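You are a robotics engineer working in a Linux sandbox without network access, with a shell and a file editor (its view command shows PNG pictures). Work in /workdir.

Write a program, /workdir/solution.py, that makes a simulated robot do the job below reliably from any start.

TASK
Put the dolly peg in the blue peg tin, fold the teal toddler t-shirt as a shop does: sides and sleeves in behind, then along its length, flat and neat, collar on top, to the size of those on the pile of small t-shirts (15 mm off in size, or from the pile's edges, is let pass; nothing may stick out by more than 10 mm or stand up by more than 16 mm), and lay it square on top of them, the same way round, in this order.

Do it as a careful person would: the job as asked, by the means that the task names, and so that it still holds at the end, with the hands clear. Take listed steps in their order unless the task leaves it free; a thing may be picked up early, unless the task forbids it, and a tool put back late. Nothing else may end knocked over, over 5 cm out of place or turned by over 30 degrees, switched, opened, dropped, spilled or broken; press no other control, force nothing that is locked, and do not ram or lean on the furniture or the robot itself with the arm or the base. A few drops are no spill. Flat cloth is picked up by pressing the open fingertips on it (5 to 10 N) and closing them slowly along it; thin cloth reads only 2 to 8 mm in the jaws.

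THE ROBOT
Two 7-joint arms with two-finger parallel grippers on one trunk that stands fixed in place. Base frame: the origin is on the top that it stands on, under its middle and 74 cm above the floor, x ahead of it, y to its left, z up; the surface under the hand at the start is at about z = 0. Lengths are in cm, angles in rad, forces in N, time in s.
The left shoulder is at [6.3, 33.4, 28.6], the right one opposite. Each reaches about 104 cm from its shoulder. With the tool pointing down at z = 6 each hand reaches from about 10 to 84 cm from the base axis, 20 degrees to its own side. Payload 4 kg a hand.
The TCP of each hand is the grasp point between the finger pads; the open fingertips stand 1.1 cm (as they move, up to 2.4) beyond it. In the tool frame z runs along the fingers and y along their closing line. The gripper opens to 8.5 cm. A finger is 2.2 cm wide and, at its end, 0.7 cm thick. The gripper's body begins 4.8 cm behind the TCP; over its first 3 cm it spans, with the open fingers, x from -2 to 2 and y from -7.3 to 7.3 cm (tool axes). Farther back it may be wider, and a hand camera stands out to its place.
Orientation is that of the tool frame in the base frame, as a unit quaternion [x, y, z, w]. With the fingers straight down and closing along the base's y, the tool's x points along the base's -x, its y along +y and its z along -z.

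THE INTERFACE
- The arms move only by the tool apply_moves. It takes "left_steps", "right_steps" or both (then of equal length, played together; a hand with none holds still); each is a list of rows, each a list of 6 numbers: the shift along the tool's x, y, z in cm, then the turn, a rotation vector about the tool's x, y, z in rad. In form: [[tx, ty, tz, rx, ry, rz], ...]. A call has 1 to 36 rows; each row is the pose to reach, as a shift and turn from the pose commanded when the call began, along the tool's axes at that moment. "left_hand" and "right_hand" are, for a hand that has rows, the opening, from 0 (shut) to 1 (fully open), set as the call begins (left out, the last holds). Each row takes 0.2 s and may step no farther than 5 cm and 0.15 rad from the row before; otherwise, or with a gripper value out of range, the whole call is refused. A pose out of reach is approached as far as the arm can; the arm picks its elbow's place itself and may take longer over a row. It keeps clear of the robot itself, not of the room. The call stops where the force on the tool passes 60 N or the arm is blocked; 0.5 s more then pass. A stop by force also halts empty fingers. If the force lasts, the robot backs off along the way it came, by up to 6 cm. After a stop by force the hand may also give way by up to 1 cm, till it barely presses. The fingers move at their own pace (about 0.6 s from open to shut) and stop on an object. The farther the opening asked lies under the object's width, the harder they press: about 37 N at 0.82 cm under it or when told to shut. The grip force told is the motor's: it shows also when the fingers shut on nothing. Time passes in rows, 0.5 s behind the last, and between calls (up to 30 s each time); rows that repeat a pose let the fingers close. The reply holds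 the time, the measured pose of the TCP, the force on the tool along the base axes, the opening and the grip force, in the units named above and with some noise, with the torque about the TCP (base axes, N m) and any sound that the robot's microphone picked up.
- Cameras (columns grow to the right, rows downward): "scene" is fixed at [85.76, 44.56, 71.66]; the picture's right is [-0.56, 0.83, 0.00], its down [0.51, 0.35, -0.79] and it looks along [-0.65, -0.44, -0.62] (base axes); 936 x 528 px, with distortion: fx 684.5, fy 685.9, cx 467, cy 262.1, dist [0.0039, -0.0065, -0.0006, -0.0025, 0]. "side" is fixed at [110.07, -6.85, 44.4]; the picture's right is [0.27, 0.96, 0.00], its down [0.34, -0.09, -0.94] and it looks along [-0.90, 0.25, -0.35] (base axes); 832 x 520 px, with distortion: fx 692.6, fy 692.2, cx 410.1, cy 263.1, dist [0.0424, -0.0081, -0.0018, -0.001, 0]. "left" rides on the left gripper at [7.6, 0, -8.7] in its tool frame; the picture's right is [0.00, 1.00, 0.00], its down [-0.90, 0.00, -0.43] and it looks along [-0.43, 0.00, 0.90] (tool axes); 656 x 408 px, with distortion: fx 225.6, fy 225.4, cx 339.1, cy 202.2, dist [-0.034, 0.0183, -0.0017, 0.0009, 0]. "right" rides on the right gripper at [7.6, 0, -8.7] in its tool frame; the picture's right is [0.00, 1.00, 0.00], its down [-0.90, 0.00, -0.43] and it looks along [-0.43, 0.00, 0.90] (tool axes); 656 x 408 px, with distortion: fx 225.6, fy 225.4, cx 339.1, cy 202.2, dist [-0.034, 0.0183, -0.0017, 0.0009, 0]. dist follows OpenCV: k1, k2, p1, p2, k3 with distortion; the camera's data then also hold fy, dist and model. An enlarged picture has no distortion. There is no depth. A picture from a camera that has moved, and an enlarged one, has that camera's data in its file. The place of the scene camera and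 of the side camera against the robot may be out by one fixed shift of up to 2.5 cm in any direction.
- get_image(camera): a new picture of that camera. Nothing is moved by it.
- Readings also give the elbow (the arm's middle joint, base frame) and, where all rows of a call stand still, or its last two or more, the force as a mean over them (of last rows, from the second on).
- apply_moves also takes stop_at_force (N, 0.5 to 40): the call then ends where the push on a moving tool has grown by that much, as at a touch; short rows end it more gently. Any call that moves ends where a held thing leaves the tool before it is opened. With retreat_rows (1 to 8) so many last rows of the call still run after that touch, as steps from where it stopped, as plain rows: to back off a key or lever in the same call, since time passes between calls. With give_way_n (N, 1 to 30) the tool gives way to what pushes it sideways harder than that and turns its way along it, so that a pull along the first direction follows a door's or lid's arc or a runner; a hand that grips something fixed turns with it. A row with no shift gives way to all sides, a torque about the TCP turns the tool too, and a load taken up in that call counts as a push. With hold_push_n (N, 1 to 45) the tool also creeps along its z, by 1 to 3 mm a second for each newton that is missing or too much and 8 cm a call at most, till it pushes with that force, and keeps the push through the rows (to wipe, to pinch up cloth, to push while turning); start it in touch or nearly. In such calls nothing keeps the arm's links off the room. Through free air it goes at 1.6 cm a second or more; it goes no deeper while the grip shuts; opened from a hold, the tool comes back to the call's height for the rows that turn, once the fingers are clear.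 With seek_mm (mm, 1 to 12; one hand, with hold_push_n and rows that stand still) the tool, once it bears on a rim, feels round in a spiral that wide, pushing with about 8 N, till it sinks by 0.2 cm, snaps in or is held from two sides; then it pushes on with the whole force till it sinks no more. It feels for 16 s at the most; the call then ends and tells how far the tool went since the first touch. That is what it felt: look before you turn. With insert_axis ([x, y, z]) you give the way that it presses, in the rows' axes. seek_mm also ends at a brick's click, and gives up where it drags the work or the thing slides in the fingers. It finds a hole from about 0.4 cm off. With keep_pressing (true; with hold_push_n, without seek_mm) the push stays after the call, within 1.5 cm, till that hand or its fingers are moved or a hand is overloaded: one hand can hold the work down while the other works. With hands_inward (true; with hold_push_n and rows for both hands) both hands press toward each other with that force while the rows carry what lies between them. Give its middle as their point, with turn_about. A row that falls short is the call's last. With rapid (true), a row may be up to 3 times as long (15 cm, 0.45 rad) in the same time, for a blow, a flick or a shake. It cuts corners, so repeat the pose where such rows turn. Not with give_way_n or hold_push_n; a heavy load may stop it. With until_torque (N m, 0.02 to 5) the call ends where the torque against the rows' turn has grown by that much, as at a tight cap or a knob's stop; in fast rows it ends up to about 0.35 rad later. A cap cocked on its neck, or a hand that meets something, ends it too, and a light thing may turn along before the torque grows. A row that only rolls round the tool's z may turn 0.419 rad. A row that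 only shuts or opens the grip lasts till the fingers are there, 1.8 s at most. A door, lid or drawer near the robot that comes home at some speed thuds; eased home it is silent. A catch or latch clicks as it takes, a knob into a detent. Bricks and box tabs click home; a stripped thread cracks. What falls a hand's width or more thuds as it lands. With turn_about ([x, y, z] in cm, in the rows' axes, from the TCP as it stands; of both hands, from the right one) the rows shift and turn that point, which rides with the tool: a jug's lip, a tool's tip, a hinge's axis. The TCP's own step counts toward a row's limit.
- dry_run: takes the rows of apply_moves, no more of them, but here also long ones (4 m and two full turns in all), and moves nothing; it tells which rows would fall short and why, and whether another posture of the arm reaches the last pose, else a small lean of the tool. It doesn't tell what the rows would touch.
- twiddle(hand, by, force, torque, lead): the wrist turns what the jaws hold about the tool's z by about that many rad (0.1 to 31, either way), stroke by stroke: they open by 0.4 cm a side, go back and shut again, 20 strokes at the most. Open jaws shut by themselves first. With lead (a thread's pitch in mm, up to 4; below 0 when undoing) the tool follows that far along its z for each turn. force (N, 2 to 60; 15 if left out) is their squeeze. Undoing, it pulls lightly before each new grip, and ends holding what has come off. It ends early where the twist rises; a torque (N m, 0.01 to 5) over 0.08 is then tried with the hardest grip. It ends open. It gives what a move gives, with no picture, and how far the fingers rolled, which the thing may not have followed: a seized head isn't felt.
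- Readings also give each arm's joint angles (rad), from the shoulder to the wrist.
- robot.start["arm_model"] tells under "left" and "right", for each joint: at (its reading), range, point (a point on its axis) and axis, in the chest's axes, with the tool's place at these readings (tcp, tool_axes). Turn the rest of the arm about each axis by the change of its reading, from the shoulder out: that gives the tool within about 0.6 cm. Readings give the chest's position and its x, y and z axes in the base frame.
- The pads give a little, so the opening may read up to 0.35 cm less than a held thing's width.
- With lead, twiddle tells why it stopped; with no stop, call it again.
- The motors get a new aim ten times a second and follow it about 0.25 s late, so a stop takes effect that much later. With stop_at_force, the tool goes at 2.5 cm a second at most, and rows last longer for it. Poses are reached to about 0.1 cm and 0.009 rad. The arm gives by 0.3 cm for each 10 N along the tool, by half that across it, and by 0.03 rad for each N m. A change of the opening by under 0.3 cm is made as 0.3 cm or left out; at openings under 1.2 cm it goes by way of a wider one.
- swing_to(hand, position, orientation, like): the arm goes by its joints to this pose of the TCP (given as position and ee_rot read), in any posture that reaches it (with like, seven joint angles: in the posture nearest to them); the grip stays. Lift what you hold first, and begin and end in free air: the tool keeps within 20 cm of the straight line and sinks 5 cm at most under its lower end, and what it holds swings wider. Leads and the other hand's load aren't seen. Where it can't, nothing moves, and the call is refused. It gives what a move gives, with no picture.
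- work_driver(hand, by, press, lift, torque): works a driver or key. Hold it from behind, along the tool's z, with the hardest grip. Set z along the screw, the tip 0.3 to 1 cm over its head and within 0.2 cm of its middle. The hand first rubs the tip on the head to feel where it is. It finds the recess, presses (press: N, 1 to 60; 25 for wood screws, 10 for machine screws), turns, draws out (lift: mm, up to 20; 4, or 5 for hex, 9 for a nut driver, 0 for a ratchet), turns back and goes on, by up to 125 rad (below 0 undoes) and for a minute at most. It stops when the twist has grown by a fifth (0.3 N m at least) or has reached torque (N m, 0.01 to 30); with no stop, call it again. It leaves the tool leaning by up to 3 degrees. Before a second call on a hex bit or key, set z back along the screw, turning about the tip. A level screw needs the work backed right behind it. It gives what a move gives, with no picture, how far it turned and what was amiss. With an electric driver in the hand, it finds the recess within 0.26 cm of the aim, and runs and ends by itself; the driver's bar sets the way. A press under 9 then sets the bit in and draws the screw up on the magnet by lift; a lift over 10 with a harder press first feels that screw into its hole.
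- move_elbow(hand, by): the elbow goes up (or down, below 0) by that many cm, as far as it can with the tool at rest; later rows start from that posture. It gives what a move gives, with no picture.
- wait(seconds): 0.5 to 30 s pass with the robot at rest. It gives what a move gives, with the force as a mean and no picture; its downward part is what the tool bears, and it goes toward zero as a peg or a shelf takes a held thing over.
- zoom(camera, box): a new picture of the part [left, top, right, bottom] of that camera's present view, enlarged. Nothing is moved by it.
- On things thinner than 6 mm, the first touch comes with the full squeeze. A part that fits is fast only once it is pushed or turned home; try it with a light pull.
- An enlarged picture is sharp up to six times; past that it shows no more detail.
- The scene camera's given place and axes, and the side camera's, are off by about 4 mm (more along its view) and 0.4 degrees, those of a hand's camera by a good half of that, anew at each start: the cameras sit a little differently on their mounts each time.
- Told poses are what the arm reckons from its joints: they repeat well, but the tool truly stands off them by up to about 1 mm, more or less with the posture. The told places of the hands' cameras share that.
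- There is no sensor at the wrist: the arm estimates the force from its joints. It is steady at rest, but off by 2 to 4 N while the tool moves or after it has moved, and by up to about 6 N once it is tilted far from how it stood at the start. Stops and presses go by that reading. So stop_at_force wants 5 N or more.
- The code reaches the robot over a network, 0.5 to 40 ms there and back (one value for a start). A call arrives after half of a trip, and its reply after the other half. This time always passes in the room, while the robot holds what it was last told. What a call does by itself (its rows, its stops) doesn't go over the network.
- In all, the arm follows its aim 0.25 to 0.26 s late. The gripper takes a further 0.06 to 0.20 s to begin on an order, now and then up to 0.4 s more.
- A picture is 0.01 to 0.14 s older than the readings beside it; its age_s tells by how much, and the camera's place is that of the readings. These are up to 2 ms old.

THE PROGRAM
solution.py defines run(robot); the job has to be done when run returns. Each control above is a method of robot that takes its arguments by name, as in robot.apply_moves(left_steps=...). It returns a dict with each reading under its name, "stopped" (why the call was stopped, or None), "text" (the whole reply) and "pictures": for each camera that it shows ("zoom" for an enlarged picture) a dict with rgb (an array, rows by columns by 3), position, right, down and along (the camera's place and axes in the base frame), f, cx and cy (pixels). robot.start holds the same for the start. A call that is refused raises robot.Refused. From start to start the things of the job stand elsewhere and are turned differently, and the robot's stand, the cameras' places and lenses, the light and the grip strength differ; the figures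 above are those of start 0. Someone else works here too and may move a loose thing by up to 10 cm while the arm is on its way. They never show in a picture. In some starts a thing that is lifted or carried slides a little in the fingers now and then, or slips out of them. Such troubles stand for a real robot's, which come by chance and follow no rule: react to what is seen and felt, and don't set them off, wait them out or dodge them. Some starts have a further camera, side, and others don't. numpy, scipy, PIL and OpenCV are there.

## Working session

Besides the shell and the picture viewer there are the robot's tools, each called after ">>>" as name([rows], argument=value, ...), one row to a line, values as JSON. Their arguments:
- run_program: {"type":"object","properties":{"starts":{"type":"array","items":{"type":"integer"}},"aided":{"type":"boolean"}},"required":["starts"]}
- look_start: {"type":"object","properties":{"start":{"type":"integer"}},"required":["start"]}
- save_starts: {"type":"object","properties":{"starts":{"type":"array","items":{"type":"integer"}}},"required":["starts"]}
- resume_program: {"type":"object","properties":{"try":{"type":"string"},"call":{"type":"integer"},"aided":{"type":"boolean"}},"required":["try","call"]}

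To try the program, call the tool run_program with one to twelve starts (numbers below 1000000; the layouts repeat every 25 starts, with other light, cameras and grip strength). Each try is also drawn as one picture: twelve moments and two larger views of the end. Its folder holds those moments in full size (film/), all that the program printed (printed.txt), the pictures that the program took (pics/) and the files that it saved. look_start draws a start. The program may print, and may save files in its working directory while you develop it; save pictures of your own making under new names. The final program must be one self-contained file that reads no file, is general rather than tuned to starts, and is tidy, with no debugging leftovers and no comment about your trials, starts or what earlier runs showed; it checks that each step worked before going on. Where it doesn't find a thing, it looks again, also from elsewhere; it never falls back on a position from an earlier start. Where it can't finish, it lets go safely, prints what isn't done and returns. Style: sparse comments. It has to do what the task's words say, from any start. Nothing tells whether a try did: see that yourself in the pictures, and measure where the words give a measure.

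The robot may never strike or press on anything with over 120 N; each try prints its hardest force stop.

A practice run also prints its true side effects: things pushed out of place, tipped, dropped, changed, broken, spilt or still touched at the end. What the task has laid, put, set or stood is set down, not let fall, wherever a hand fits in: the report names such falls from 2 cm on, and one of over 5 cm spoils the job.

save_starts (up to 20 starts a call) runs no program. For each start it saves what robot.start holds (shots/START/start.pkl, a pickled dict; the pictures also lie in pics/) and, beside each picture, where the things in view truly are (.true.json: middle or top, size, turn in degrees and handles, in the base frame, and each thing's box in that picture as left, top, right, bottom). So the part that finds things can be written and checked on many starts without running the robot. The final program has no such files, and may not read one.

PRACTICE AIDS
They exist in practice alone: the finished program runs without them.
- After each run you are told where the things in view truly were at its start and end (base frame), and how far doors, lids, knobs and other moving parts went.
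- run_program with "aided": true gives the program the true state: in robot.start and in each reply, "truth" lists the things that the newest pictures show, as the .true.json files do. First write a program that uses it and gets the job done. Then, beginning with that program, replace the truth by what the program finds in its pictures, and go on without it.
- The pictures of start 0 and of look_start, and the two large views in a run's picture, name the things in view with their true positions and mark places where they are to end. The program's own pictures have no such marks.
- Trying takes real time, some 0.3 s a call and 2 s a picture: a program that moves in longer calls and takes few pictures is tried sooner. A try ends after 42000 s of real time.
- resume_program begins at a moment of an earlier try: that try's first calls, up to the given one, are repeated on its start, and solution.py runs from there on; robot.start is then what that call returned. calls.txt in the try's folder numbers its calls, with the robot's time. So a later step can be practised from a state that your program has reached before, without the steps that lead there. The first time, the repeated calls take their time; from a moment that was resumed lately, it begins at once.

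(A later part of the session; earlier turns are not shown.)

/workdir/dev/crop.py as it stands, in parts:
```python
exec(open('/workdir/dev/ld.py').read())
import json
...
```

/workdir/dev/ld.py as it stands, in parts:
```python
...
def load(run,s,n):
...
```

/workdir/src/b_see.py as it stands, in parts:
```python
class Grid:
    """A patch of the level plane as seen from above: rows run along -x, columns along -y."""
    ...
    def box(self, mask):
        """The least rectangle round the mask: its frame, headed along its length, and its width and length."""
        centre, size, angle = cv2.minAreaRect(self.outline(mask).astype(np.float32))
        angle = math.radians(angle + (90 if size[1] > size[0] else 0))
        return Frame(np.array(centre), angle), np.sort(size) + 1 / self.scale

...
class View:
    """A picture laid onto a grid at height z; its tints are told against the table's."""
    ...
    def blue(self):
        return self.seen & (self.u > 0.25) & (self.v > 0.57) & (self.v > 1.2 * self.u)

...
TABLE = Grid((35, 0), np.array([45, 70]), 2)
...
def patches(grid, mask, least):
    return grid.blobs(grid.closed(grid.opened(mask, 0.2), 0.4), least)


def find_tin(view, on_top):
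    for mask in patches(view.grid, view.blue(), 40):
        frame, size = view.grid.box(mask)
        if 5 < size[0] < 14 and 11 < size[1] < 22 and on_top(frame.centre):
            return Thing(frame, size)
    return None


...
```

View /workdir/v/s.jpg

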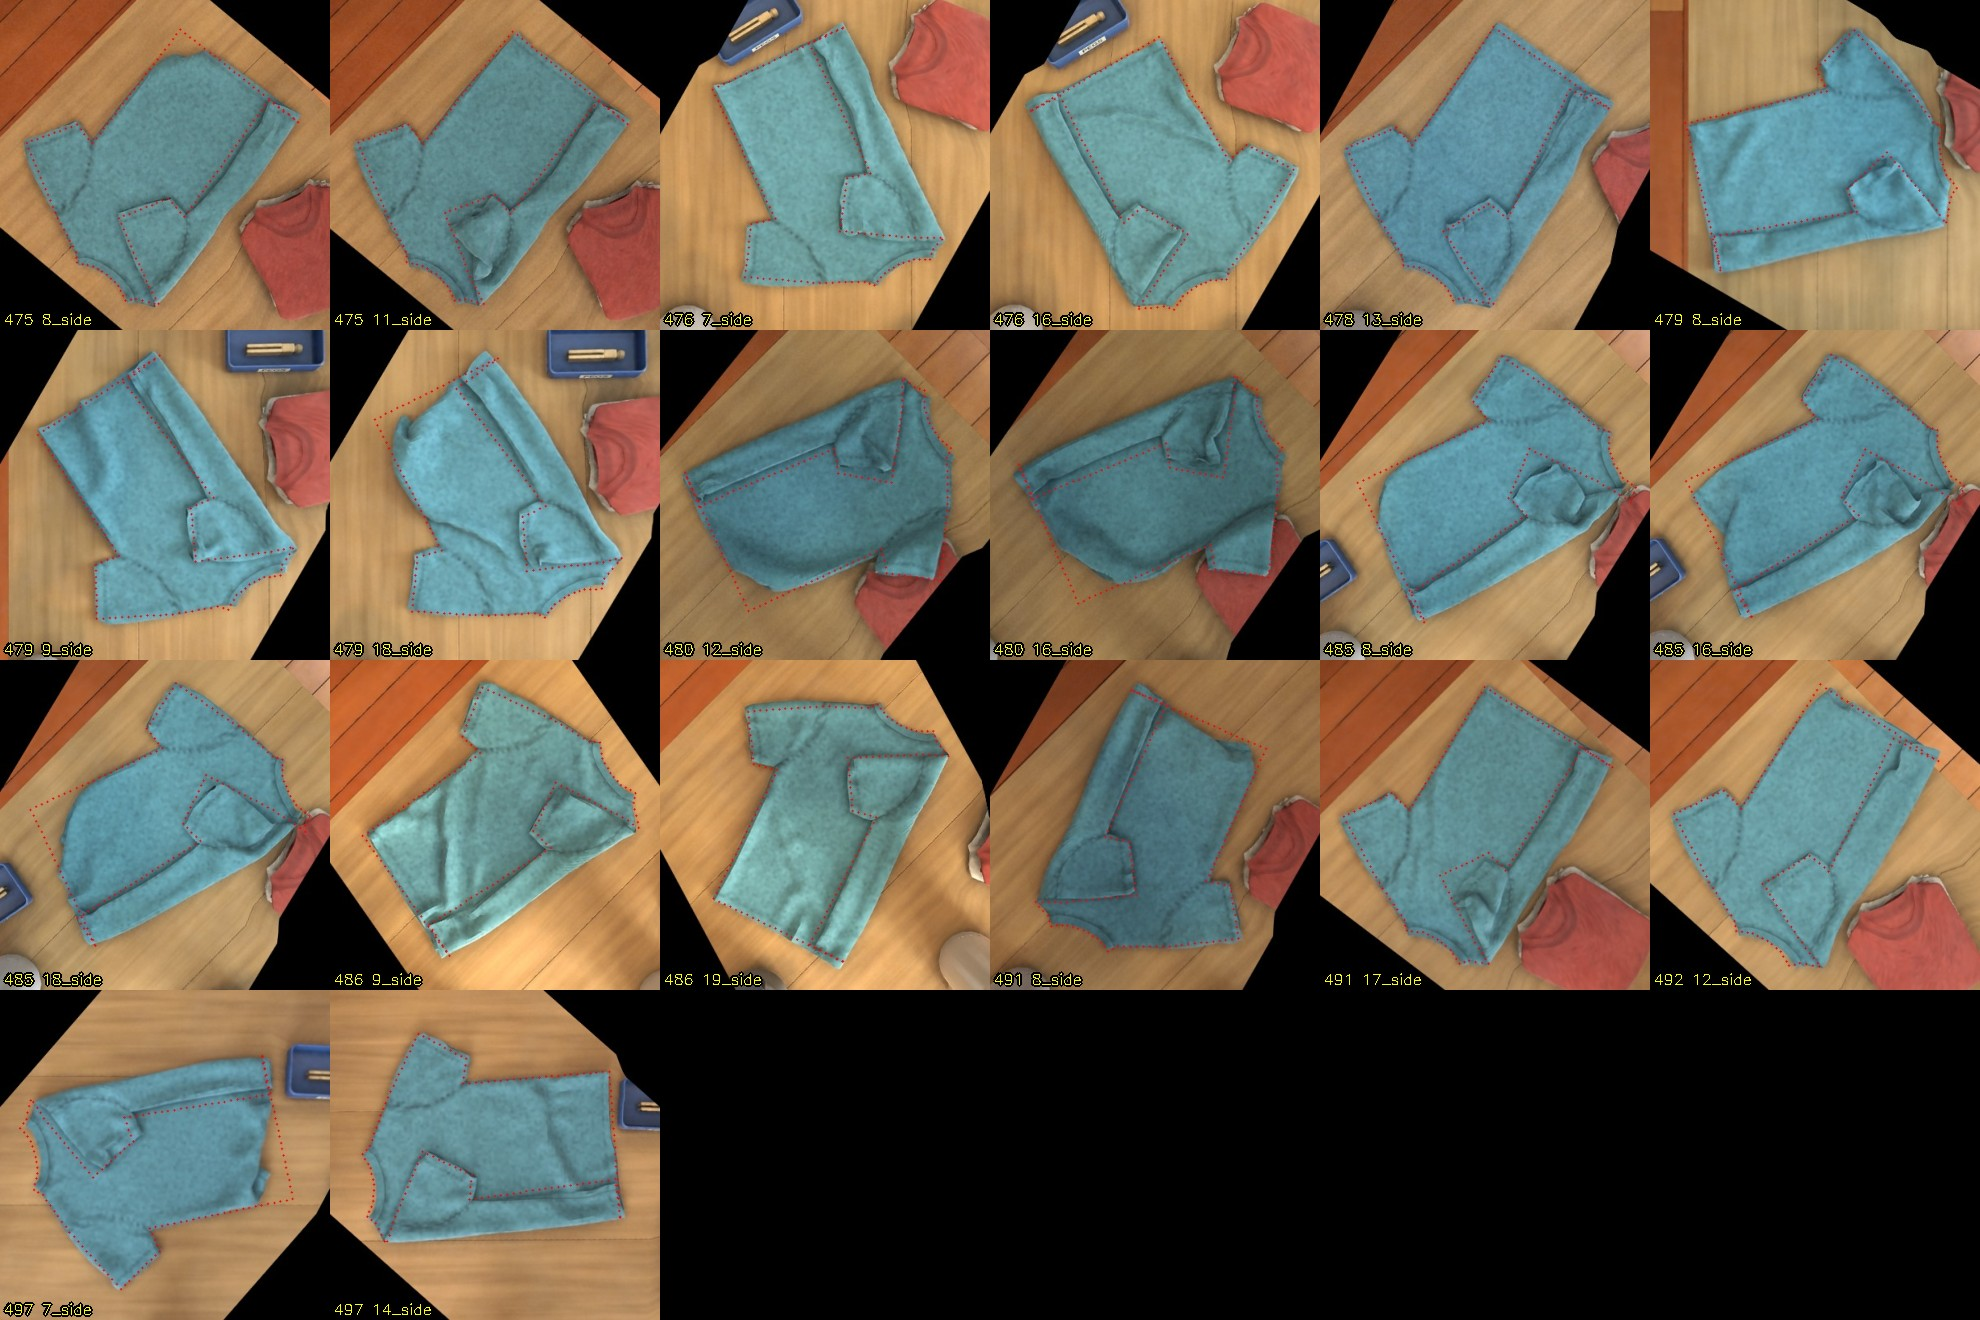

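```bash
cd /workdir; for s in 482 495; do echo == $s; cut -c1-230 runs/035_start$s/log.txt | grep -v "^        tee" | tail -22; ls runs/035_start$s/pics | tail -12; done
```

```text
== 482
variant None
tin [43.33, 9.69] 127.9 [8.0, 15.0] true [43.5, 9.6, 1.8] -52.0 [15.0, 8.0, 3.5]
peg seen [41.9, -6.7] 322 true {'name': 'dolly peg', 'centre': [42.3, -6.6, 0.8], 'size': [9.0, 1.4, 1.5], 'yaw': -35.0, 'tilt': 0, 'foot_top_z': [0.0, 1.5]}
[   74r  50.9s]    GO CUT STOP  | l [43.7, 9.1, 3.2] w1.39 g19.9 F[0.3, 0.0, 2.1] | r [46.0, -51.0, 28.4] w8.52 g0.1 F[-0.5, 0.0, 0.2]
[   75r  53.0s] peg move True  | l [43.7, 9.1, 12.3] w2.59 g0.0 F[-0.5, 0.4, 0.3] | r [46.0, -51.0, 28.4] w8.52 g0.0 F[-0.8, 0.0, 0.2]
tin [43.34, 9.64] 128.0 [8.0, 15.0] true [43.5, 9.6, 1.8] -52.0 [15.0, 8.0, 3.5]
in tin True
pile [20.27, -16.88] 35.5 [17.1, 18.9] true [20.6, -16.9, 3.0] -54.0 [18.0, 19.9, 2.0]
[   90r  67.2s] SEE 1 heap  | l [46.0, 50.9, 28.6] w8.47 g0.0 F[0.4, -0.2, 0.9] | r [11.1, 4.1, 48.1] w8.52 g0.0 F[0.0, -0.5, -1.1]
        area 272 print 0 block [14.5, 8.9] -5.6 size [13.9, 19.1] ragged 5.0
        lie [18.6, 21.5] 189 crease -78.2 0.0 misfit 3.07
        slack 1.25 flaws [7.0, 7.0, 19.2] offset 34.3
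        tin crowding [39.8, 2.8] 571.2
tin [43.32, 9.69] 128.0 [8.0, 15.0] true [43.5, 9.6, 1.8] -52.0 [15.0, 8.0, 3.5]
in tin True
        tin 570.3 6470 ((1,), 14.9, [22.74, 38.46, 2.76, 5.3, -0.17, 0.25], 2.8)
[  111r  89.7s] tin gripped  | l [46.0, 51.0, 28.5] w8.47 g0.2 F[0.5, 0.6, 0.7] | r [46.5, 11.4, 4.3] w0.29 g36.6 F[-0.6, 0.2, 0.9]
[  117r  95.0s] tin down {'name': 'blue peg tin', 'centre': [19.5, 36.2, 1.8], 'size': [15.0, 8.0, 3.5], 'yaw': -56.0, 'tilt': 0, 'foot_top_z': [0.0, 3.5]}  | l [46.0, 51.0, 28.5] w8.47 g0.0 F[0.6, 0.6, 0.7] | r [22.9, 37.9, 4.6] 
   swing left [46.0, 51.0, 26.0, 3.6, 0.0, 0.0] True
   swing right [46.0, -51.0, 26.0, 2.7, 0.0, 0.0] True
end 179
100_left.json
100_left.png
103_right.json
103_right.png
107_left.json
107_left.png
110_right.json
110_right.png
114_right.json
114_right.png
117_right.json
117_right.png
== 495
variant None
tin [41.94, 18.75] 0.0 [8.0, 14.9] true [42.1, 18.6, 1.8] 180.0 [15.0, 8.0, 3.5]
peg seen [47.7, 3.8] 30 true {'name': 'dolly peg', 'centre': [48.1, 3.8, 0.8], 'size': [9.0, 1.4, 1.5], 'yaw': 28.0, 'tilt': 0, 'foot_top_z': [0.0, 1.5]}
[   78r  51.9s]    GO CUT STOP  | l [42.5, 18.6, 3.1] w1.4 g24.7 F[0.5, 0.2, 1.9] | r [46.0, -50.9, 28.3] w8.51 g0.0 F[0.2, 0.3, 0.3]
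[   80r  54.9s] peg move True  | l [42.5, 18.6, 12.1] w2.6 g0.1 F[0.9, 0.8, -1.6] | r [46.0, -50.9, 28.3] w8.51 g0.1 F[0.2, 0.3, 0.2]
tin [41.94, 18.81] 180.0 [7.9, 14.9] true [42.1, 18.6, 1.8] 180.0 [15.0, 8.0, 3.5]
in tin True
pile [41.77, -13.68] 92.4 [17.4, 19.1] true [41.7, -13.4, 3.0] 2.0 [18.0, 19.9, 2.0]
[   93r  67.1s] SEE 1 heap  | l [45.8, 51.0, 28.4] w8.51 g0.0 F[0.6, 0.0, 0.4] | r [18.8, -3.0, 48.5] w8.51 g0.1 F[0.9, -1.2, -0.1]
        area 277 print 0 block [23.5, 2.2] 15.1 size [14.0, 18.5] ragged 4.6
        lie [11.4, 10.1] 173 crease 52.6 2.1 misfit 3.45
        slack 1.25 flaws [6.5, 6.5, 19.8] offset 34.1
        tin crowding [32.2, 16.8] 541.2
tin [41.94, 18.75] 180.0 [8.0, 14.9] true [42.1, 18.6, 1.8] 180.0 [15.0, 8.0, 3.5]
in tin True
        tin 541.8 4131 ((1,), 34.1, [-1.78, 17.26, 2.6, 2.63, 0.0, 0.0], 2.6)
[  114r  89.1s] tin gripped  | l [45.8, 51.0, 28.5] w8.51 g0.1 F[1.2, 0.1, 2.2] | r [42.0, 15.3, 4.8] w0.28 g36.9 F[1.4, -0.1, 2.5]
[  122r  94.3s] tin down {'name': 'blue peg tin', 'centre': [0.3, 21.0, 1.8], 'size': [15.0, 8.0, 3.5], 'yaw': 151.0, 'tilt': 0, 'foot_top_z': [0.0, 3.5]}  | l [45.8, 51.0, 28.5] w8.51 g0.0 F[1.1, 0.1, 2.2] | r [-1.6, 17.7, 4.8] w
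   swing left [46.0, 51.0, 26.0, 3.6, 0.0, 0.0] True
   swing right [46.0, -51.0, 26.0, 2.7, 0.0, 0.0] True
end 185
100_left.json
100_left.png
104_right.json
104_right.png
107_left.json
107_left.png
111_right.json
111_right.png
114_right.json
114_right.png
118_right.json
118_right.png
```

```bash
cd /workdir; for s in 476 478 480 491 492; do echo == $s; grep -B4 -A3 "carry False" runs/035_start$s/log.txt | grep -v "^        tee" | cut -c1-330; done; grep -H "NO ROUTE" runs/035_*/log.txt | cut -c10-260
```

```text
== 476
        left hand out of reach, approached as far as the arm can: row 9 (row 9: joint 3, 7 at its end (1 is at the shoulder); short by 0.3 cm and 0.017 rad)
[ 2618r 577.2s]    GO CUT  | l [51.4, 11.5, 6.4] w0.27 g23.3 F[1.6, -0.9, 0.9] | r [28.8, -0.2, 9.8] w0.27 g22.7 F[-0.5, -1.9, -1.4]
        left hand out of reach, approached as far as the arm can: row 2 (row 2: joint 3, 7 at its end (1 is at the shoulder); short by 0.4 cm and 0.035 rad)
[ 2618r 577.2s]  carry False {'left': [50.08, 13.47, 1.4, 0.82, 0.37, -0.6], 'right': [24.98, 6.12, 1.4, 3.96, 0.38, -0.54]}  | l [51.4, 11.5, 6.4] w0.27 g23.3 F[1.6, -0.9, 0.9] | r [28.8, -0.2, 9.8] w0.27 g22.7 F[-0.5, -1.9, -1.4]
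        left hand out of reach, approached as far as the arm can: row 2 (row 2: joint 3, 7 at its end (1 is at the shoulder); short by 0.4 cm and 0.035 rad)
   -> open angle 216 place [24.9, 8.3] took 199r {'peg': ([55.8, 23.3], -58.0), 'red': ([48.4, -9.8], -22.0)}
== 478
        joints [[-0.403, 0.574, -0.342, 2.456, 0.677, 0.243, 1.962], [1.824, 0.897, 0.52, 1.543, -0.527, 0.834, -0.494]]
[ 2460r 547.5s]    GO CUT  | l [26.7, 17.0, 5.8] w0.2 g29.0 F[0.1, 0.1, -1.3] | r [51.2, 9.7, 3.3] w0.23 g28.5 F[-0.9, -0.5, 1.0]
        left hand out of reach, approached as far as the arm can: row 18 (row 18: the arm would meet the robot's body; short by 3.0 cm and 0.035 rad) / the left forearm leant on something, up to 10 N
[ 2481r 549.2s]  carry False {'right': [52.03, 11.11, 1.4, 5.5, 0.34, 0.61], 'left': [26.65, 17.42, 1.4, 2.36, 0.34, 0.61]}  | l [25.9, 16.1, 3.2] w0.2 g28.8 F[0.8, -0.1, -2.1] | r [51.4, 9.7, 3.0] w0.23 g28.5 F[-2.2, -0.8, 1.6]
   -> open angle 20 place [26.7, 14.6] took 302r {'red': ([30.3, -14.7], -67.0), 'peg': ([6.0, 52.6], -116.0)}
[ 2508r 562.2s] SEE 12 open  | l [30.4, 14.5, 48.1] w8.51 g0.0 F[0.0, 1.4, 0.7] | r [46.0, -51.0, 28.2] w8.51 g0.0 F[0.1, 0.4, 1.8]
== 480
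        left hand out of reach, approached as far as the arm can: row 1 (row 1: joint 1 at its end (1 is at the shoulder); short by 2.8 cm and 0.0 rad)
[ 1001r 238.8s]    GO CUT  | l [53.3, 4.3, 7.5] w0.33 g8.1 F[-1.0, -1.0, 0.8] | r [33.3, -13.7, 5.8] w0.3 g9.3 F[1.1, 0.0, 0.4]
        left hand out of reach, approached as far as the arm can: row 1 (row 1: joint 1 at its end (1 is at the shoulder); short by 2.7 cm and 0.0 rad)
[ 1001r 238.8s]  carry False {'right': [35.65, -16.9, 0.9, 4.47, -0.0, 0.0], 'left': [56.9, -0.58, 0.9, 2.58, -0.0, -0.0]}  | l [53.3, 4.3, 7.5] w0.33 g8.1 F[-1.0, -1.0, 0.8] | r [33.3, -13.7, 5.8] w0.3 g9.3 F[1.1, 0.0, 0.4]
        left hand out of reach, approached as far as the arm can: row 1 (row 1: joint 1 at its end (1 is at the shoulder); short by 2.7 cm and 0.0 rad)
[ 1017r 241.5s]    GO CUT  | l [53.3, 4.5, 14.5] w3.0 g0.0 F[0.3, -0.2, -1.0] | r [33.2, -13.7, 14.8] w3.0 g0.0 F[1.1, -0.4, 0.7]
--
        joints [[0.141, 0.55, -0.192, 2.466, 0.583, 0.199, -0.145], [1.134, 1.082, 0.812, 1.271, -0.796, 1.112, -0.984]]
[ 3540r 705.5s]    GO CUT  | l [30.5, 9.2, 7.5] w0.15 g37.1 F[1.1, -0.8, 0.7] | r [52.8, -3.2, 4.8] w0.22 g37.1 F[0.9, 2.4, 3.0]
        left hand out of reach, approached as far as the arm can: row 13 (row 13: the arm would meet the robot's body; short by 1.5 cm and 0.035 rad)
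[ 3551r 706.8s]  carry False {'right': [53.52, -2.56, 1.4, 2.18, 0.45, 0.54], 'left': [29.69, 8.21, 1.4, 2.18, 0.45, 0.53]}  | l [28.6, 7.0, 3.2] w0.15 g36.6 F[0.3, 0.2, 1.6] | r [52.5, -3.8, 3.1] w0.22 g37.0 F[1.3, 1.6, 4.1]
   -> open angle 151 place [29.5, 4.0] took 165r {'red': ([16.7, -12.8], -59.0), 'peg': ([17.4, 40.0], -49.0)}
[ 3571r 714.9s] SEE 19 open  | l [46.1, 51.1, 28.3] w2.96 g0.0 F[0.2, -1.0, -0.1] | r [26.3, -1.2, 48.1] w8.51 g0.0 F[0.5, 0.7, 1.6]
== 491
        right hand out of reach, approached as far as the arm can: row 5 (row 5: joint 1 at its end (1 is at the shoulder); short by 3.6 cm and 0.0 rad) / stops so far: 1
[ 2323r 546.9s]    GO CUT  | l [32.1, 17.5, 17.9] w0.15 g41.9 F[-0.7, -1.5, -0.2] | r [48.5, -3.2, 20.1] w0.24 g41.3 F[-1.5, -1.7, -1.4]
        right hand out of reach, approached as far as the arm can: row 1 (row 1: joint 1 at its end (1 is at the shoulder); short by 3.4 cm and 0.0 rad) / stops so far: 1
[ 2379r 551.2s]  carry False {'right': [58.76, 3.96, 1.4, 5.46, 0.35, 0.6], 'left': [33.47, 10.64, 1.4, 2.32, 0.35, 0.6]}  | l [32.1, 17.5, 8.4] w0.15 g41.4 F[0.1, 0.3, 0.2] | r [48.5, -3.2, 10.6] w0.24 g42.1 F[-2.5, -1.7, -1.1]
        stops so far: 1
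   -> open angle 23 place [23.1, 14.4] took 229r {'red': ([25.8, -12.7], -30.0)}
== 492
        right hand out of reach, approached as far as the arm can: row 4 (row 4: joint 1 at its end (1 is at the shoulder); short by 3.4 cm and 0.017 rad)
[ 1081r 272.5s]    GO CUT  | l [27.9, 12.4, 14.8] w0.28 g22.4 F[-1.3, -0.3, 0.1] | r [45.0, -7.3, 17.1] w0.15 g21.9 F[0.8, -1.4, 0.9]
        right hand out of reach, approached as far as the arm can: row 2 (row 2: joint 1 at its end (1 is at the shoulder); short by 3.5 cm and 0.017 rad)
[ 1118r 275.6s]  carry False {'left': [37.24, 22.29, 0.9, 2.38, -0.17, -0.18], 'right': [56.08, 4.69, 0.9, 5.52, -0.13, -0.15]}  | l [27.9, 12.4, 8.4] w0.28 g21.7 F[-0.4, 1.4, 2.0] | r [45.0, -7.3, 10.7] w0.15 g21.7 F[2.0, -0.9, 0.7]
   -> open angle 225 place [28.2, 8.7] took 217r {'peg': ([19.4, 37.0], 132.0), 'red': ([19.4, -14.5], -59.0)}
   CANNOT right hand would fall short: row 6, 7, 8, 9, 10, 11, 12, 13, 14, 15, 16 (row 6: joint 1 at its end (1 is at the shoulder); short by 1.2 cm and 0.035 rad; another posture of the arm reaches the last pose) {'left': [46.0, 51.0, 26.0, 3.6, 0.0, 0.0], 'right': [25.6, 3.8, 45.8, 4.2, 0.1, 0.2]}
start476/log.txt:   NO ROUTE packet 0.3 L:body14 key 8 of 9 [[7.0, 10.4, 5.4, 2.2, 0.4, -0.0], [13.9, -1.3, 5.4, 2.1, 0.4, 0.2]]
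start478/log.txt:   NO ROUTE (refused)
start478/log.txt:   NO ROUTE (refused)
start479/log.txt:   NO ROUTE strip 0.3 L:near key 7 of 9 [[31.6, 33.1, 1.4, 2.1, 0.4, 0.7], [28.4, 7.7, 1.4, 5.2, 0.6, 0.2]]
start479/log.txt:   NO ROUTE (refused)
start486/log.txt:   NO ROUTE (refused)
start491/log.txt:   NO ROUTE cuffs 1.6 R:room16 key 1 of 15 [[36.4, 21.2, 0.0, 4.2, -0.0, -0.0], [16.7, -8.0, 0.0, 7.2, 0.1, 0.0]]
start497/log.txt:   NO ROUTE packet 1.6 L:room16 key 1 of 9 [[46.5, -18.6, 0.0, 0.2, -0.4, -0.2], [32.9, -19.3, 0.0, 3.3, 0.2, -0.1]]
```

```bash
cd /workdir; python3 - <<'E'
import cv2,numpy as np
fs=['runs/035_start482/pics/100_left.png','runs/035_start482/pics/103_right.png','runs/035_start482/pics/107_left.png','runs/035_start495/pics/100_left.png','runs/035_start495/pics/104_right.png','runs/035_start495/pics/107_left.png']
import glob
for s in (482,495): print(sorted(glob.glob(f'runs/035_start{s}/pics/*.png'))[-10:])
fs=[f for s in (482,495) for f in sorted(glob.glob(f'runs/035_start{s}/pics/*.png'))[-9:-3]]
ims=[cv2.resize(cv2.imread(f),(600,373)) for f in fs]
for im,f in zip(ims,fs): cv2.putText(im,f[14:],(5,20),0,.6,(0,255,255),2)
cv2.imwrite('v/s.jpg',np.vstack([np.hstack(ims[i:i+3]) for i in range(0,12,3)]))
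E
```

```text
['runs/035_start482/pics/083_left.png', 'runs/035_start482/pics/087_right.png', 'runs/035_start482/pics/090_right.png', 'runs/035_start482/pics/094_right.png', 'runs/035_start482/pics/100_left.png', 'runs/035_start482/pics/103_right.png', 'runs/035_start482/pics/107_left.png', 'runs/035_start482/pics/110_right.png', 'runs/035_start482/pics/114_right.png', 'runs/035_start482/pics/117_right.png']
['runs/035_start495/pics/083_left.png', 'runs/035_start495/pics/087_right.png', 'runs/035_start495/pics/090_right.png', 'runs/035_start495/pics/094_right.png', 'runs/035_start495/pics/100_left.png', 'runs/035_start495/pics/104_right.png', 'runs/035_start495/pics/107_left.png', 'runs/035_start495/pics/111_right.png', 'runs/035_start495/pics/114_right.png', 'runs/035_start495/pics/118_right.png']
```

View /workdir/v/s.jpg

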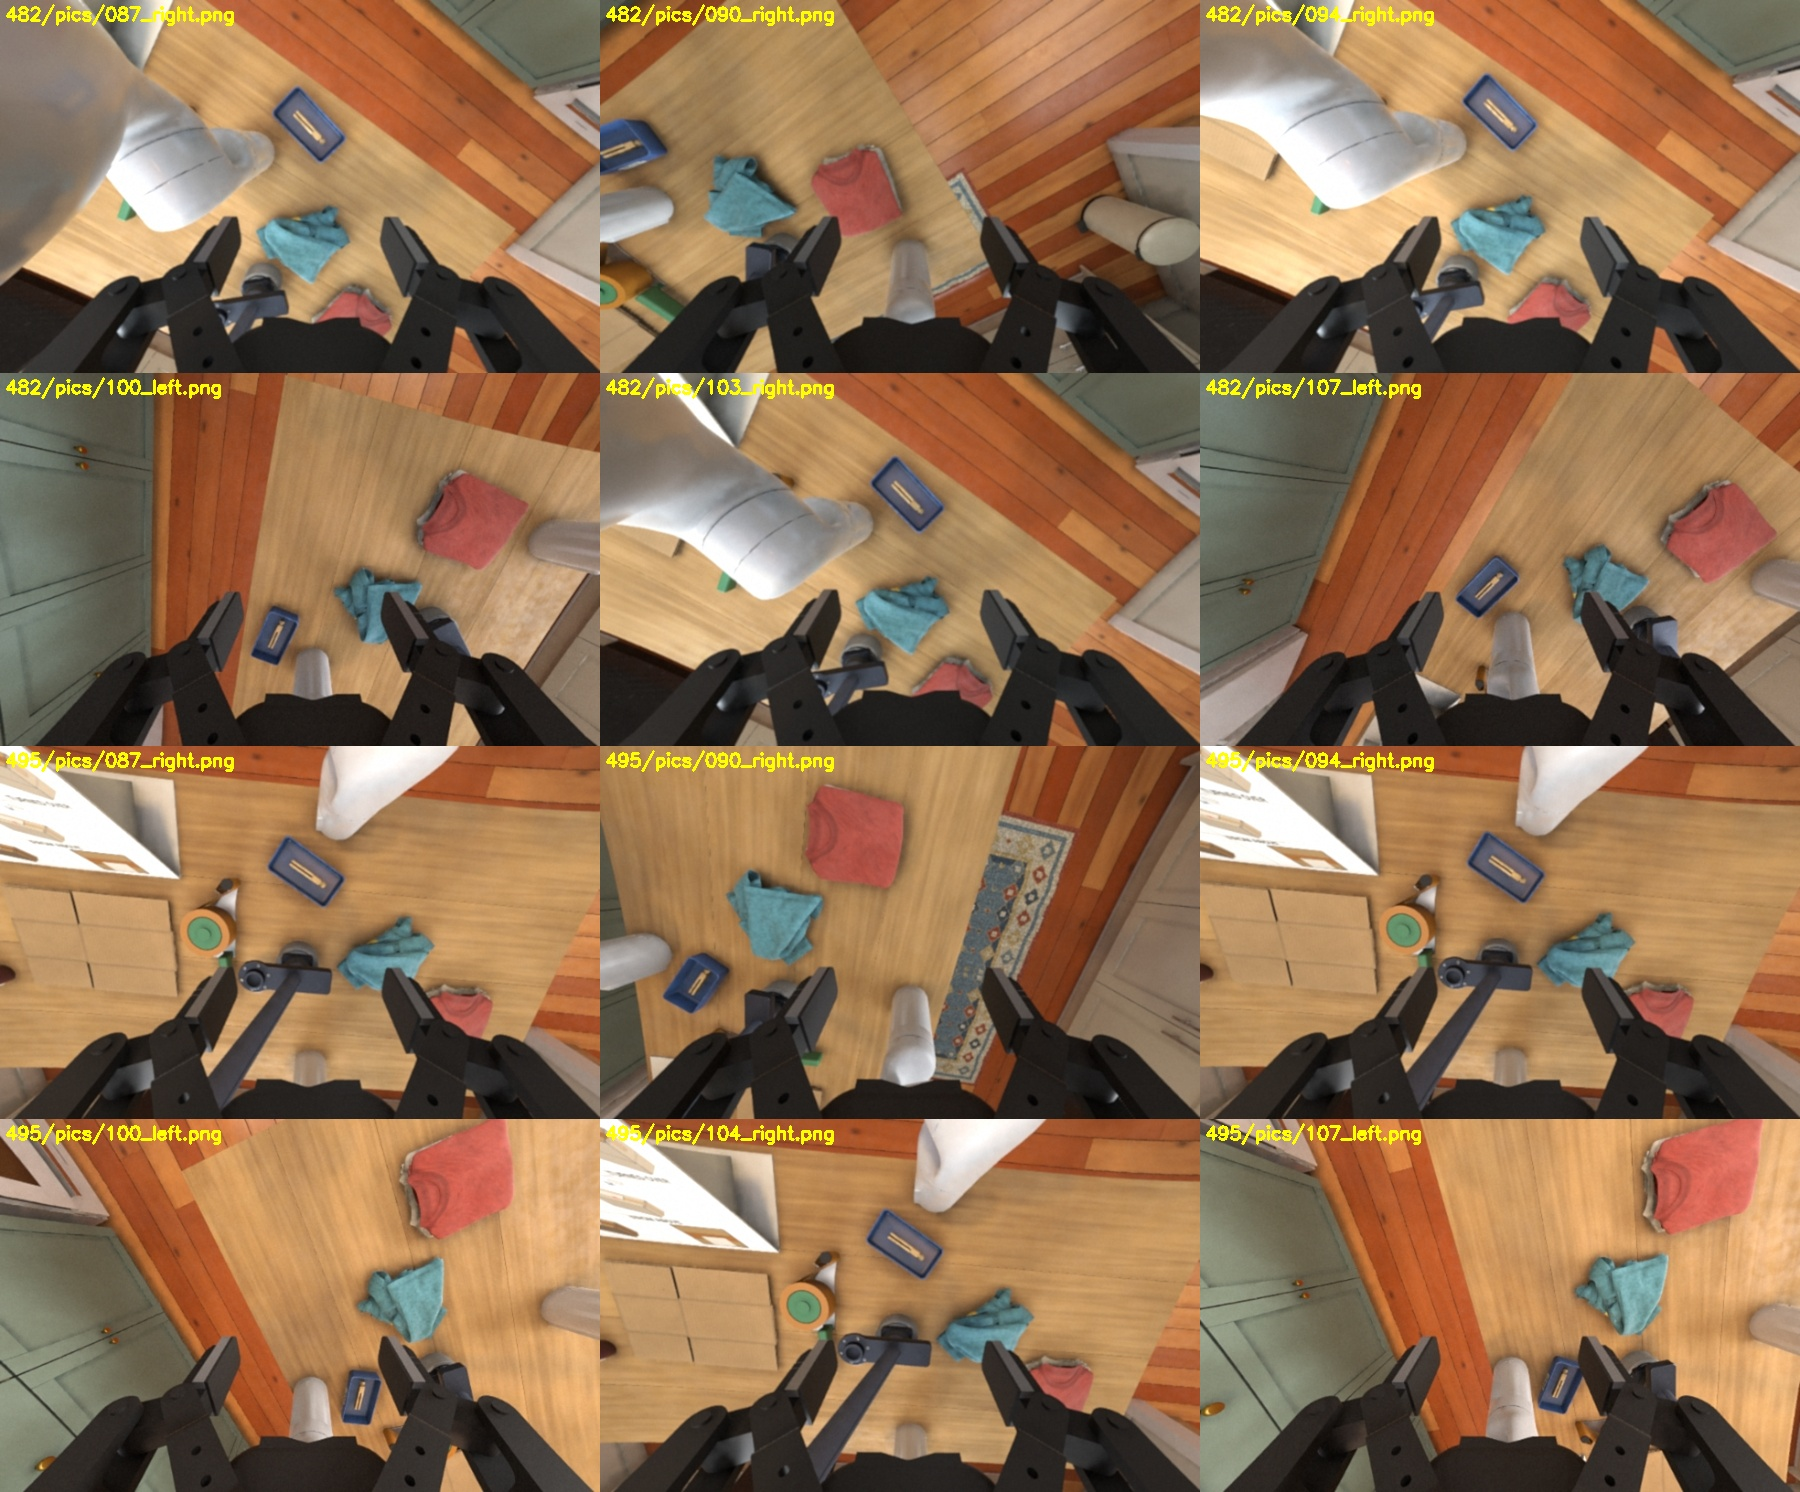

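```bash
cd /workdir; cat dev/ld.py | head -30; cat runs/035_start482/pics/087_right.json | head -c 900; tail -32 runs/035_start482/calls.txt | cut -c1-150
```

```text
import sys,os,pickle,time,glob,re; sys.path.insert(0,'/workdir'); sys.path.insert(0,'/workdir/dev')
exec(''.join(open(f).read() for f in sorted(glob.glob('/workdir/src/[a-y]_*.py'))))
np.set_printoptions(precision=2,suppress=True,linewidth=170)
KINDS=[f'arm{i}' for i in range(5,18)]+[f'body{i}' for i in range(7,18)]+[f'own{i}' for i in range(10,18)]+[f'room{i}' for i in range(10,18)]+['reach','twist']
def kind(j): return 'cross' if j==0 else 'LR'[(j-1)//42]+':'+KINDS[(j-1)%42]
def load(run,s,n):
    d=pickle.load(open(f'/workdir/runs/{run}_start{s}/view{n}.pkl','rb'))
    g=Grid((0,0),1,d['scale']); g.corner=d['corner']; g.shape=d['shape']
    v=View.__new__(View); v.grid=g; v.rgb=d['rgb'][...,::-1].astype(np.float32); v.seen=v.rgb.sum(-1)>0
    t=d.get('colour') or min(d['colours'].values(),key=lambda c:c[2]); soft=cv2.GaussianBlur(v.rgb,(0,0),1.0); u,w=tints(soft)
    v.u,v.v,v.light=u-t[0],w-t[1],soft[...,1]/t[2]; v.clipped=soft[...,0]>247
    m=np.unpackbits(d['mask'])[:g.shape[0]*g.shape[1]].reshape(g.shape)>0
    c=Cloth(v,m); c.d=d; c.tee=([x for x in d['truth'] or [] if x['name'].startswith('teal')]+[None])[0]; return c
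{"position": [19.04, 33.51, 47.81], "right": [0.9808, -0.1946, -0.0001], "down": [-0.1898, -0.9562, 0.2229], "along": [-0.0436, -0.2186, -0.9748], "f": 225.6, "cx": 339.1, "cy": 202.2, "fy": 225.4, "dist": [-0.034, 0.0183, -0.0017, 0.0009, 0], "model": "radial", "age_s": 0.033}64 111.7 s dry_run
65 118.2 s apply_moves
66 118.2 s get_image
67 118.3 s dry_run
68 125.1 s apply_moves
69 125.1 s get_image
70 125.2 s dry_run
71 130.5 s apply_moves
72 130.5 s get_image
73 130.6 s dry_run
74 135.6 s apply_moves
75 135.6 s get_image
76 137.0 s swing_to
77 142.2 s swing_to
78 142.3 s dry_run
79 146.0 s apply_moves
80 146.0 s get_image
81 146.1 s dry_run
82 152.7 s apply_moves
83 152.7 s get_image
84 152.8 s dry_run
85 159.5 s apply_moves
86 159.5 s get_image
87 159.6 s dry_run
88 166.1 s apply_moves
89 166.1 s get_image
90 166.3 s dry_run
91 171.6 s apply_moves
92 171.6 s get_image
93 171.7 s dry_run
94 176.7 s apply_moves
95 176.7 s get_image
```

```bash
cd /workdir; cat > /tmp/t.py <<'E'
exec(open('/workdir/dev/ld.py').read())
import json
def pic(f):
    d={k:(np.array(v) if isinstance(v,list) else v) for k,v in json.load(open(f[:-4]+'.json')).items()}; d['rgb']=cv2.imread(f)[...,::-1].copy(); return d
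ims=[]
for s in (482,495):
    cols=pickle.load(open(f'/workdir/runs/035_start{s}/view1.pkl','rb'))['colours']; print(cols)
    for f in sorted(glob.glob(f'/workdir/runs/035_start{s}/pics/*.png'))[-14:]:
        cam=f.split('_')[-1][:-4]
        if cam not in cols: print(f); continue
        v=View(pic(f),TABLE,3.2,cols[cam]); t=find_tin(v,lambda p:True)
        print(f[-14:],pic(f)['position'],t,[ (TABLE.box(m)[0].centre,TABLE.box(m)[1]) for m in patches(TABLE,v.blue(),20)] if t is None else '')
E
python3 /tmp/t.py
```

```text
{'left': (np.float32(-0.26055527), np.float32(-0.38358212), np.float32(136.59375)), 'right': (np.float32(-0.22126722), np.float32(-0.39080906), np.float32(155.45605))}
/workdir/runs/035_start482/pics/055_zoom.png
s/058_left.png [45.94 -0.17 57.77] Thing(frame=Frame(centre=array([43.52,  9.91]), angle=2.2455372174223536), size=array([ 7.37, 14.17])) 
s/075_left.png [43.26  9.57 47.82] Thing(frame=Frame(centre=array([20.06, 35.29]), angle=2.158798926245827), size=array([ 7.43, 15.75])) 
/079_right.png [19.32 32.76 47.81] None [(array([20.49, 38.6 ]), array([ 6.23, 14.14]))]
s/083_left.png [37.88 25.89 47.91] Thing(frame=Frame(centre=array([19.75, 36.  ]), angle=2.158798926245827), size=array([ 7.71, 14.78])) 
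/087_right.png [19.04 33.51 47.81] None [(array([20.58, 38.34]), array([ 6.29, 14.38]))]
/090_right.png [ 37.89 -26.13  47.9 ] Thing(frame=Frame(centre=array([21.18, 33.25]), angle=2.089942463498151), size=array([ 8.81, 14.7 ])) 
/094_right.png [20.45 30.72 47.81] None [(array([20.74, 38.16]), array([ 6.31, 15.34]))]
s/100_left.png [43.1   9.74 47.8 ] Thing(frame=Frame(centre=array([20.12, 35.33]), angle=2.1587988596667995), size=array([ 7.57, 15.75])) 
/103_right.png [19.44 32.85 47.77] None [(array([20.72, 38.03]), array([ 6.34, 15.33]))]
s/107_left.png [37.89 26.04 47.8 ] Thing(frame=Frame(centre=array([19.78, 35.96]), angle=2.1995925620333883), size=array([ 7.63, 14.98])) 
/110_right.png [19.16 33.47 47.81] None [(array([20.66, 38.07]), array([ 6.34, 14.64]))]
/114_right.png [ 37.99 -26.13  47.92] Thing(frame=Frame(centre=array([21.25, 33.14]), angle=2.0778948553588505), size=array([ 8.85, 14.88])) 
/117_right.png [20.55 30.71 47.84] None [(array([20.74, 38.16]), array([ 6.31, 15.34]))]
{'left': (np.float32(-0.2988038), np.float32(-0.43800306), np.float32(146.92285)), 'right': (np.float32(-0.2728629), np.float32(-0.43497252), np.float32(142.15234))}
/workdir/runs/035_start495/pics/055_zoom.png
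s/058_left.png [45.85 -0.06 57.86] Thing(frame=Frame(centre=array([42.25, 18.25]), angle=3.141592653589793), size=array([ 8.5, 14.5])) 
s/075_left.png [41.74 18.7  47.92] Thing(frame=Frame(centre=array([ 1.3 , 20.89]), angle=2.629203189598665), size=array([ 7.94, 16.19])) 
/079_right.png [ 1.4  20.95 47.9 ] None []
s/083_left.png [37.7  26.   47.95] Thing(frame=Frame(centre=array([ 1.13, 21.06]), angle=2.651635328355539), size=array([ 8.35, 15.76])) 
/087_right.png [ 1.27 21.14 47.89] None [(array([-4., 23.]), array([5.71, 8.14]))]
/090_right.png [ 38.07 -25.97  47.86] Thing(frame=Frame(centre=array([ 1.24, 20.3 ]), angle=2.6135182360425344), size=array([ 8.78, 17.7 ])) 
/094_right.png [ 1.3  20.4  47.83] None []
s/100_left.png [41.71 18.68 47.83] Thing(frame=Frame(centre=array([ 1.33, 20.89]), angle=2.629203189598665), size=array([ 7.91, 16.24])) 
/104_right.png [ 1.64 20.88 48.04] None [(array([-1.37, 21.38]), array([ 6.86, 12.17]))]
s/107_left.png [37.89 25.94 47.85] Thing(frame=Frame(centre=array([ 1.2 , 21.15]), angle=2.677945096238595), size=array([ 8.33, 16.15])) 
/111_right.png [ 1.51 21.22 48.08] None []
/114_right.png [ 38.16 -26.14  48.03] Thing(frame=Frame(centre=array([ 1.21, 20.36]), angle=2.6135180363054524), size=array([ 8.71, 17.67])) 
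/118_right.png [ 1.38 20.36 48.06] None []
```

```bash
cd /workdir; cat > /tmp/t.py <<'E'
exec(open('/workdir/dev/ld.py').read())
import json
def pic(f):
    d={k:(np.array(v) if isinstance(v,list) else v) for k,v in json.load(open(f[:-4]+'.json')).items()}; d['rgb']=cv2.imread(f)[...,::-1].copy(); return d
rows=[]
for s,n,c in ((482,'087_right',(19.5,36)),(495,'079_right',(0.3,21)),(495,'111_right',(0.3,21)),(495,'083_left',(0.3,21))):
    cols=pickle.load(open(f'/workdir/runs/035_start{s}/view1.pkl','rb'))['colours']
    v=View(pic(f'/workdir/runs/035_start{s}/pics/{n}.png'),Grid(c,18,2),3.2,cols[n[4:]])
    r=[v.rgb[...,::-1]]+[cv2.applyColorMap(np.clip((f+.2)*200,0,255).astype(np.uint8),cv2.COLORMAP_JET) for f in (v.u,v.v,v.v-v.u)]+[np.dstack([v.blue()*255]*3)]
    rows.append(np.hstack([cv2.resize(x.astype(np.uint8),(288,288),interpolation=0) for x in r]))
    print(v.u[36,26:46]);print(v.v[36,26:46]);print(v.light[36,26:46])
cv2.imwrite('/workdir/v/s.jpg',np.vstack(rows))
E
python3 /tmp/t.py
```

```text
[0.28 0.26 0.25 0.24 0.22 0.19 0.15 0.11 0.08 0.07 0.08 0.1  0.11 0.12 0.13 0.16 0.18 0.2  0.21 0.23]
[0.59 0.57 0.56 0.55 0.53 0.48 0.41 0.32 0.24 0.18 0.16 0.18 0.21 0.26 0.34 0.42 0.48 0.52 0.54 0.57]
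[0.66 0.68 0.7  0.71 0.72 0.74 0.78 0.84 0.92 1.   1.07 1.12 1.1  0.99 0.85 0.75 0.68 0.63 0.58 0.53]
[0.12 0.25 0.29 0.25 0.21 0.18 0.15 0.12 0.09 0.08 0.1  0.14 0.2  0.25 0.26 0.27 0.29 0.27 0.19 0.07]
[0.42 0.58 0.61 0.58 0.54 0.51 0.45 0.34 0.22 0.17 0.2  0.3  0.44 0.54 0.57 0.57 0.59 0.6  0.52 0.33]
[0.61 0.59 0.61 0.66 0.69 0.69 0.7  0.77 0.88 0.94 0.93 0.83 0.69 0.61 0.59 0.56 0.51 0.48 0.53 0.61]
[0.14 0.26 0.29 0.26 0.22 0.19 0.16 0.12 0.09 0.08 0.1  0.15 0.21 0.25 0.27 0.28 0.29 0.27 0.17 0.06]
[0.43 0.58 0.61 0.57 0.54 0.51 0.45 0.34 0.22 0.16 0.2  0.31 0.44 0.54 0.57 0.58 0.6  0.58 0.46 0.28]
[0.59 0.58 0.59 0.63 0.66 0.66 0.67 0.72 0.81 0.88 0.89 0.79 0.65 0.58 0.56 0.53 0.48 0.45 0.5  0.59]
[0.33 0.34 0.33 0.29 0.22 0.13 0.08 0.07 0.1  0.15 0.22 0.26 0.3  0.35 0.41 0.43 0.36 0.22 0.1  0.01]
[0.65 0.65 0.63 0.58 0.48 0.3  0.17 0.14 0.22 0.35 0.48 0.56 0.61 0.66 0.72 0.75 0.69 0.53 0.34 0.16]
[0.46 0.52 0.53 0.52 0.51 0.57 0.69 0.76 0.76 0.69 0.61 0.55 0.49 0.41 0.33 0.31 0.35 0.46 0.6  0.71]
```

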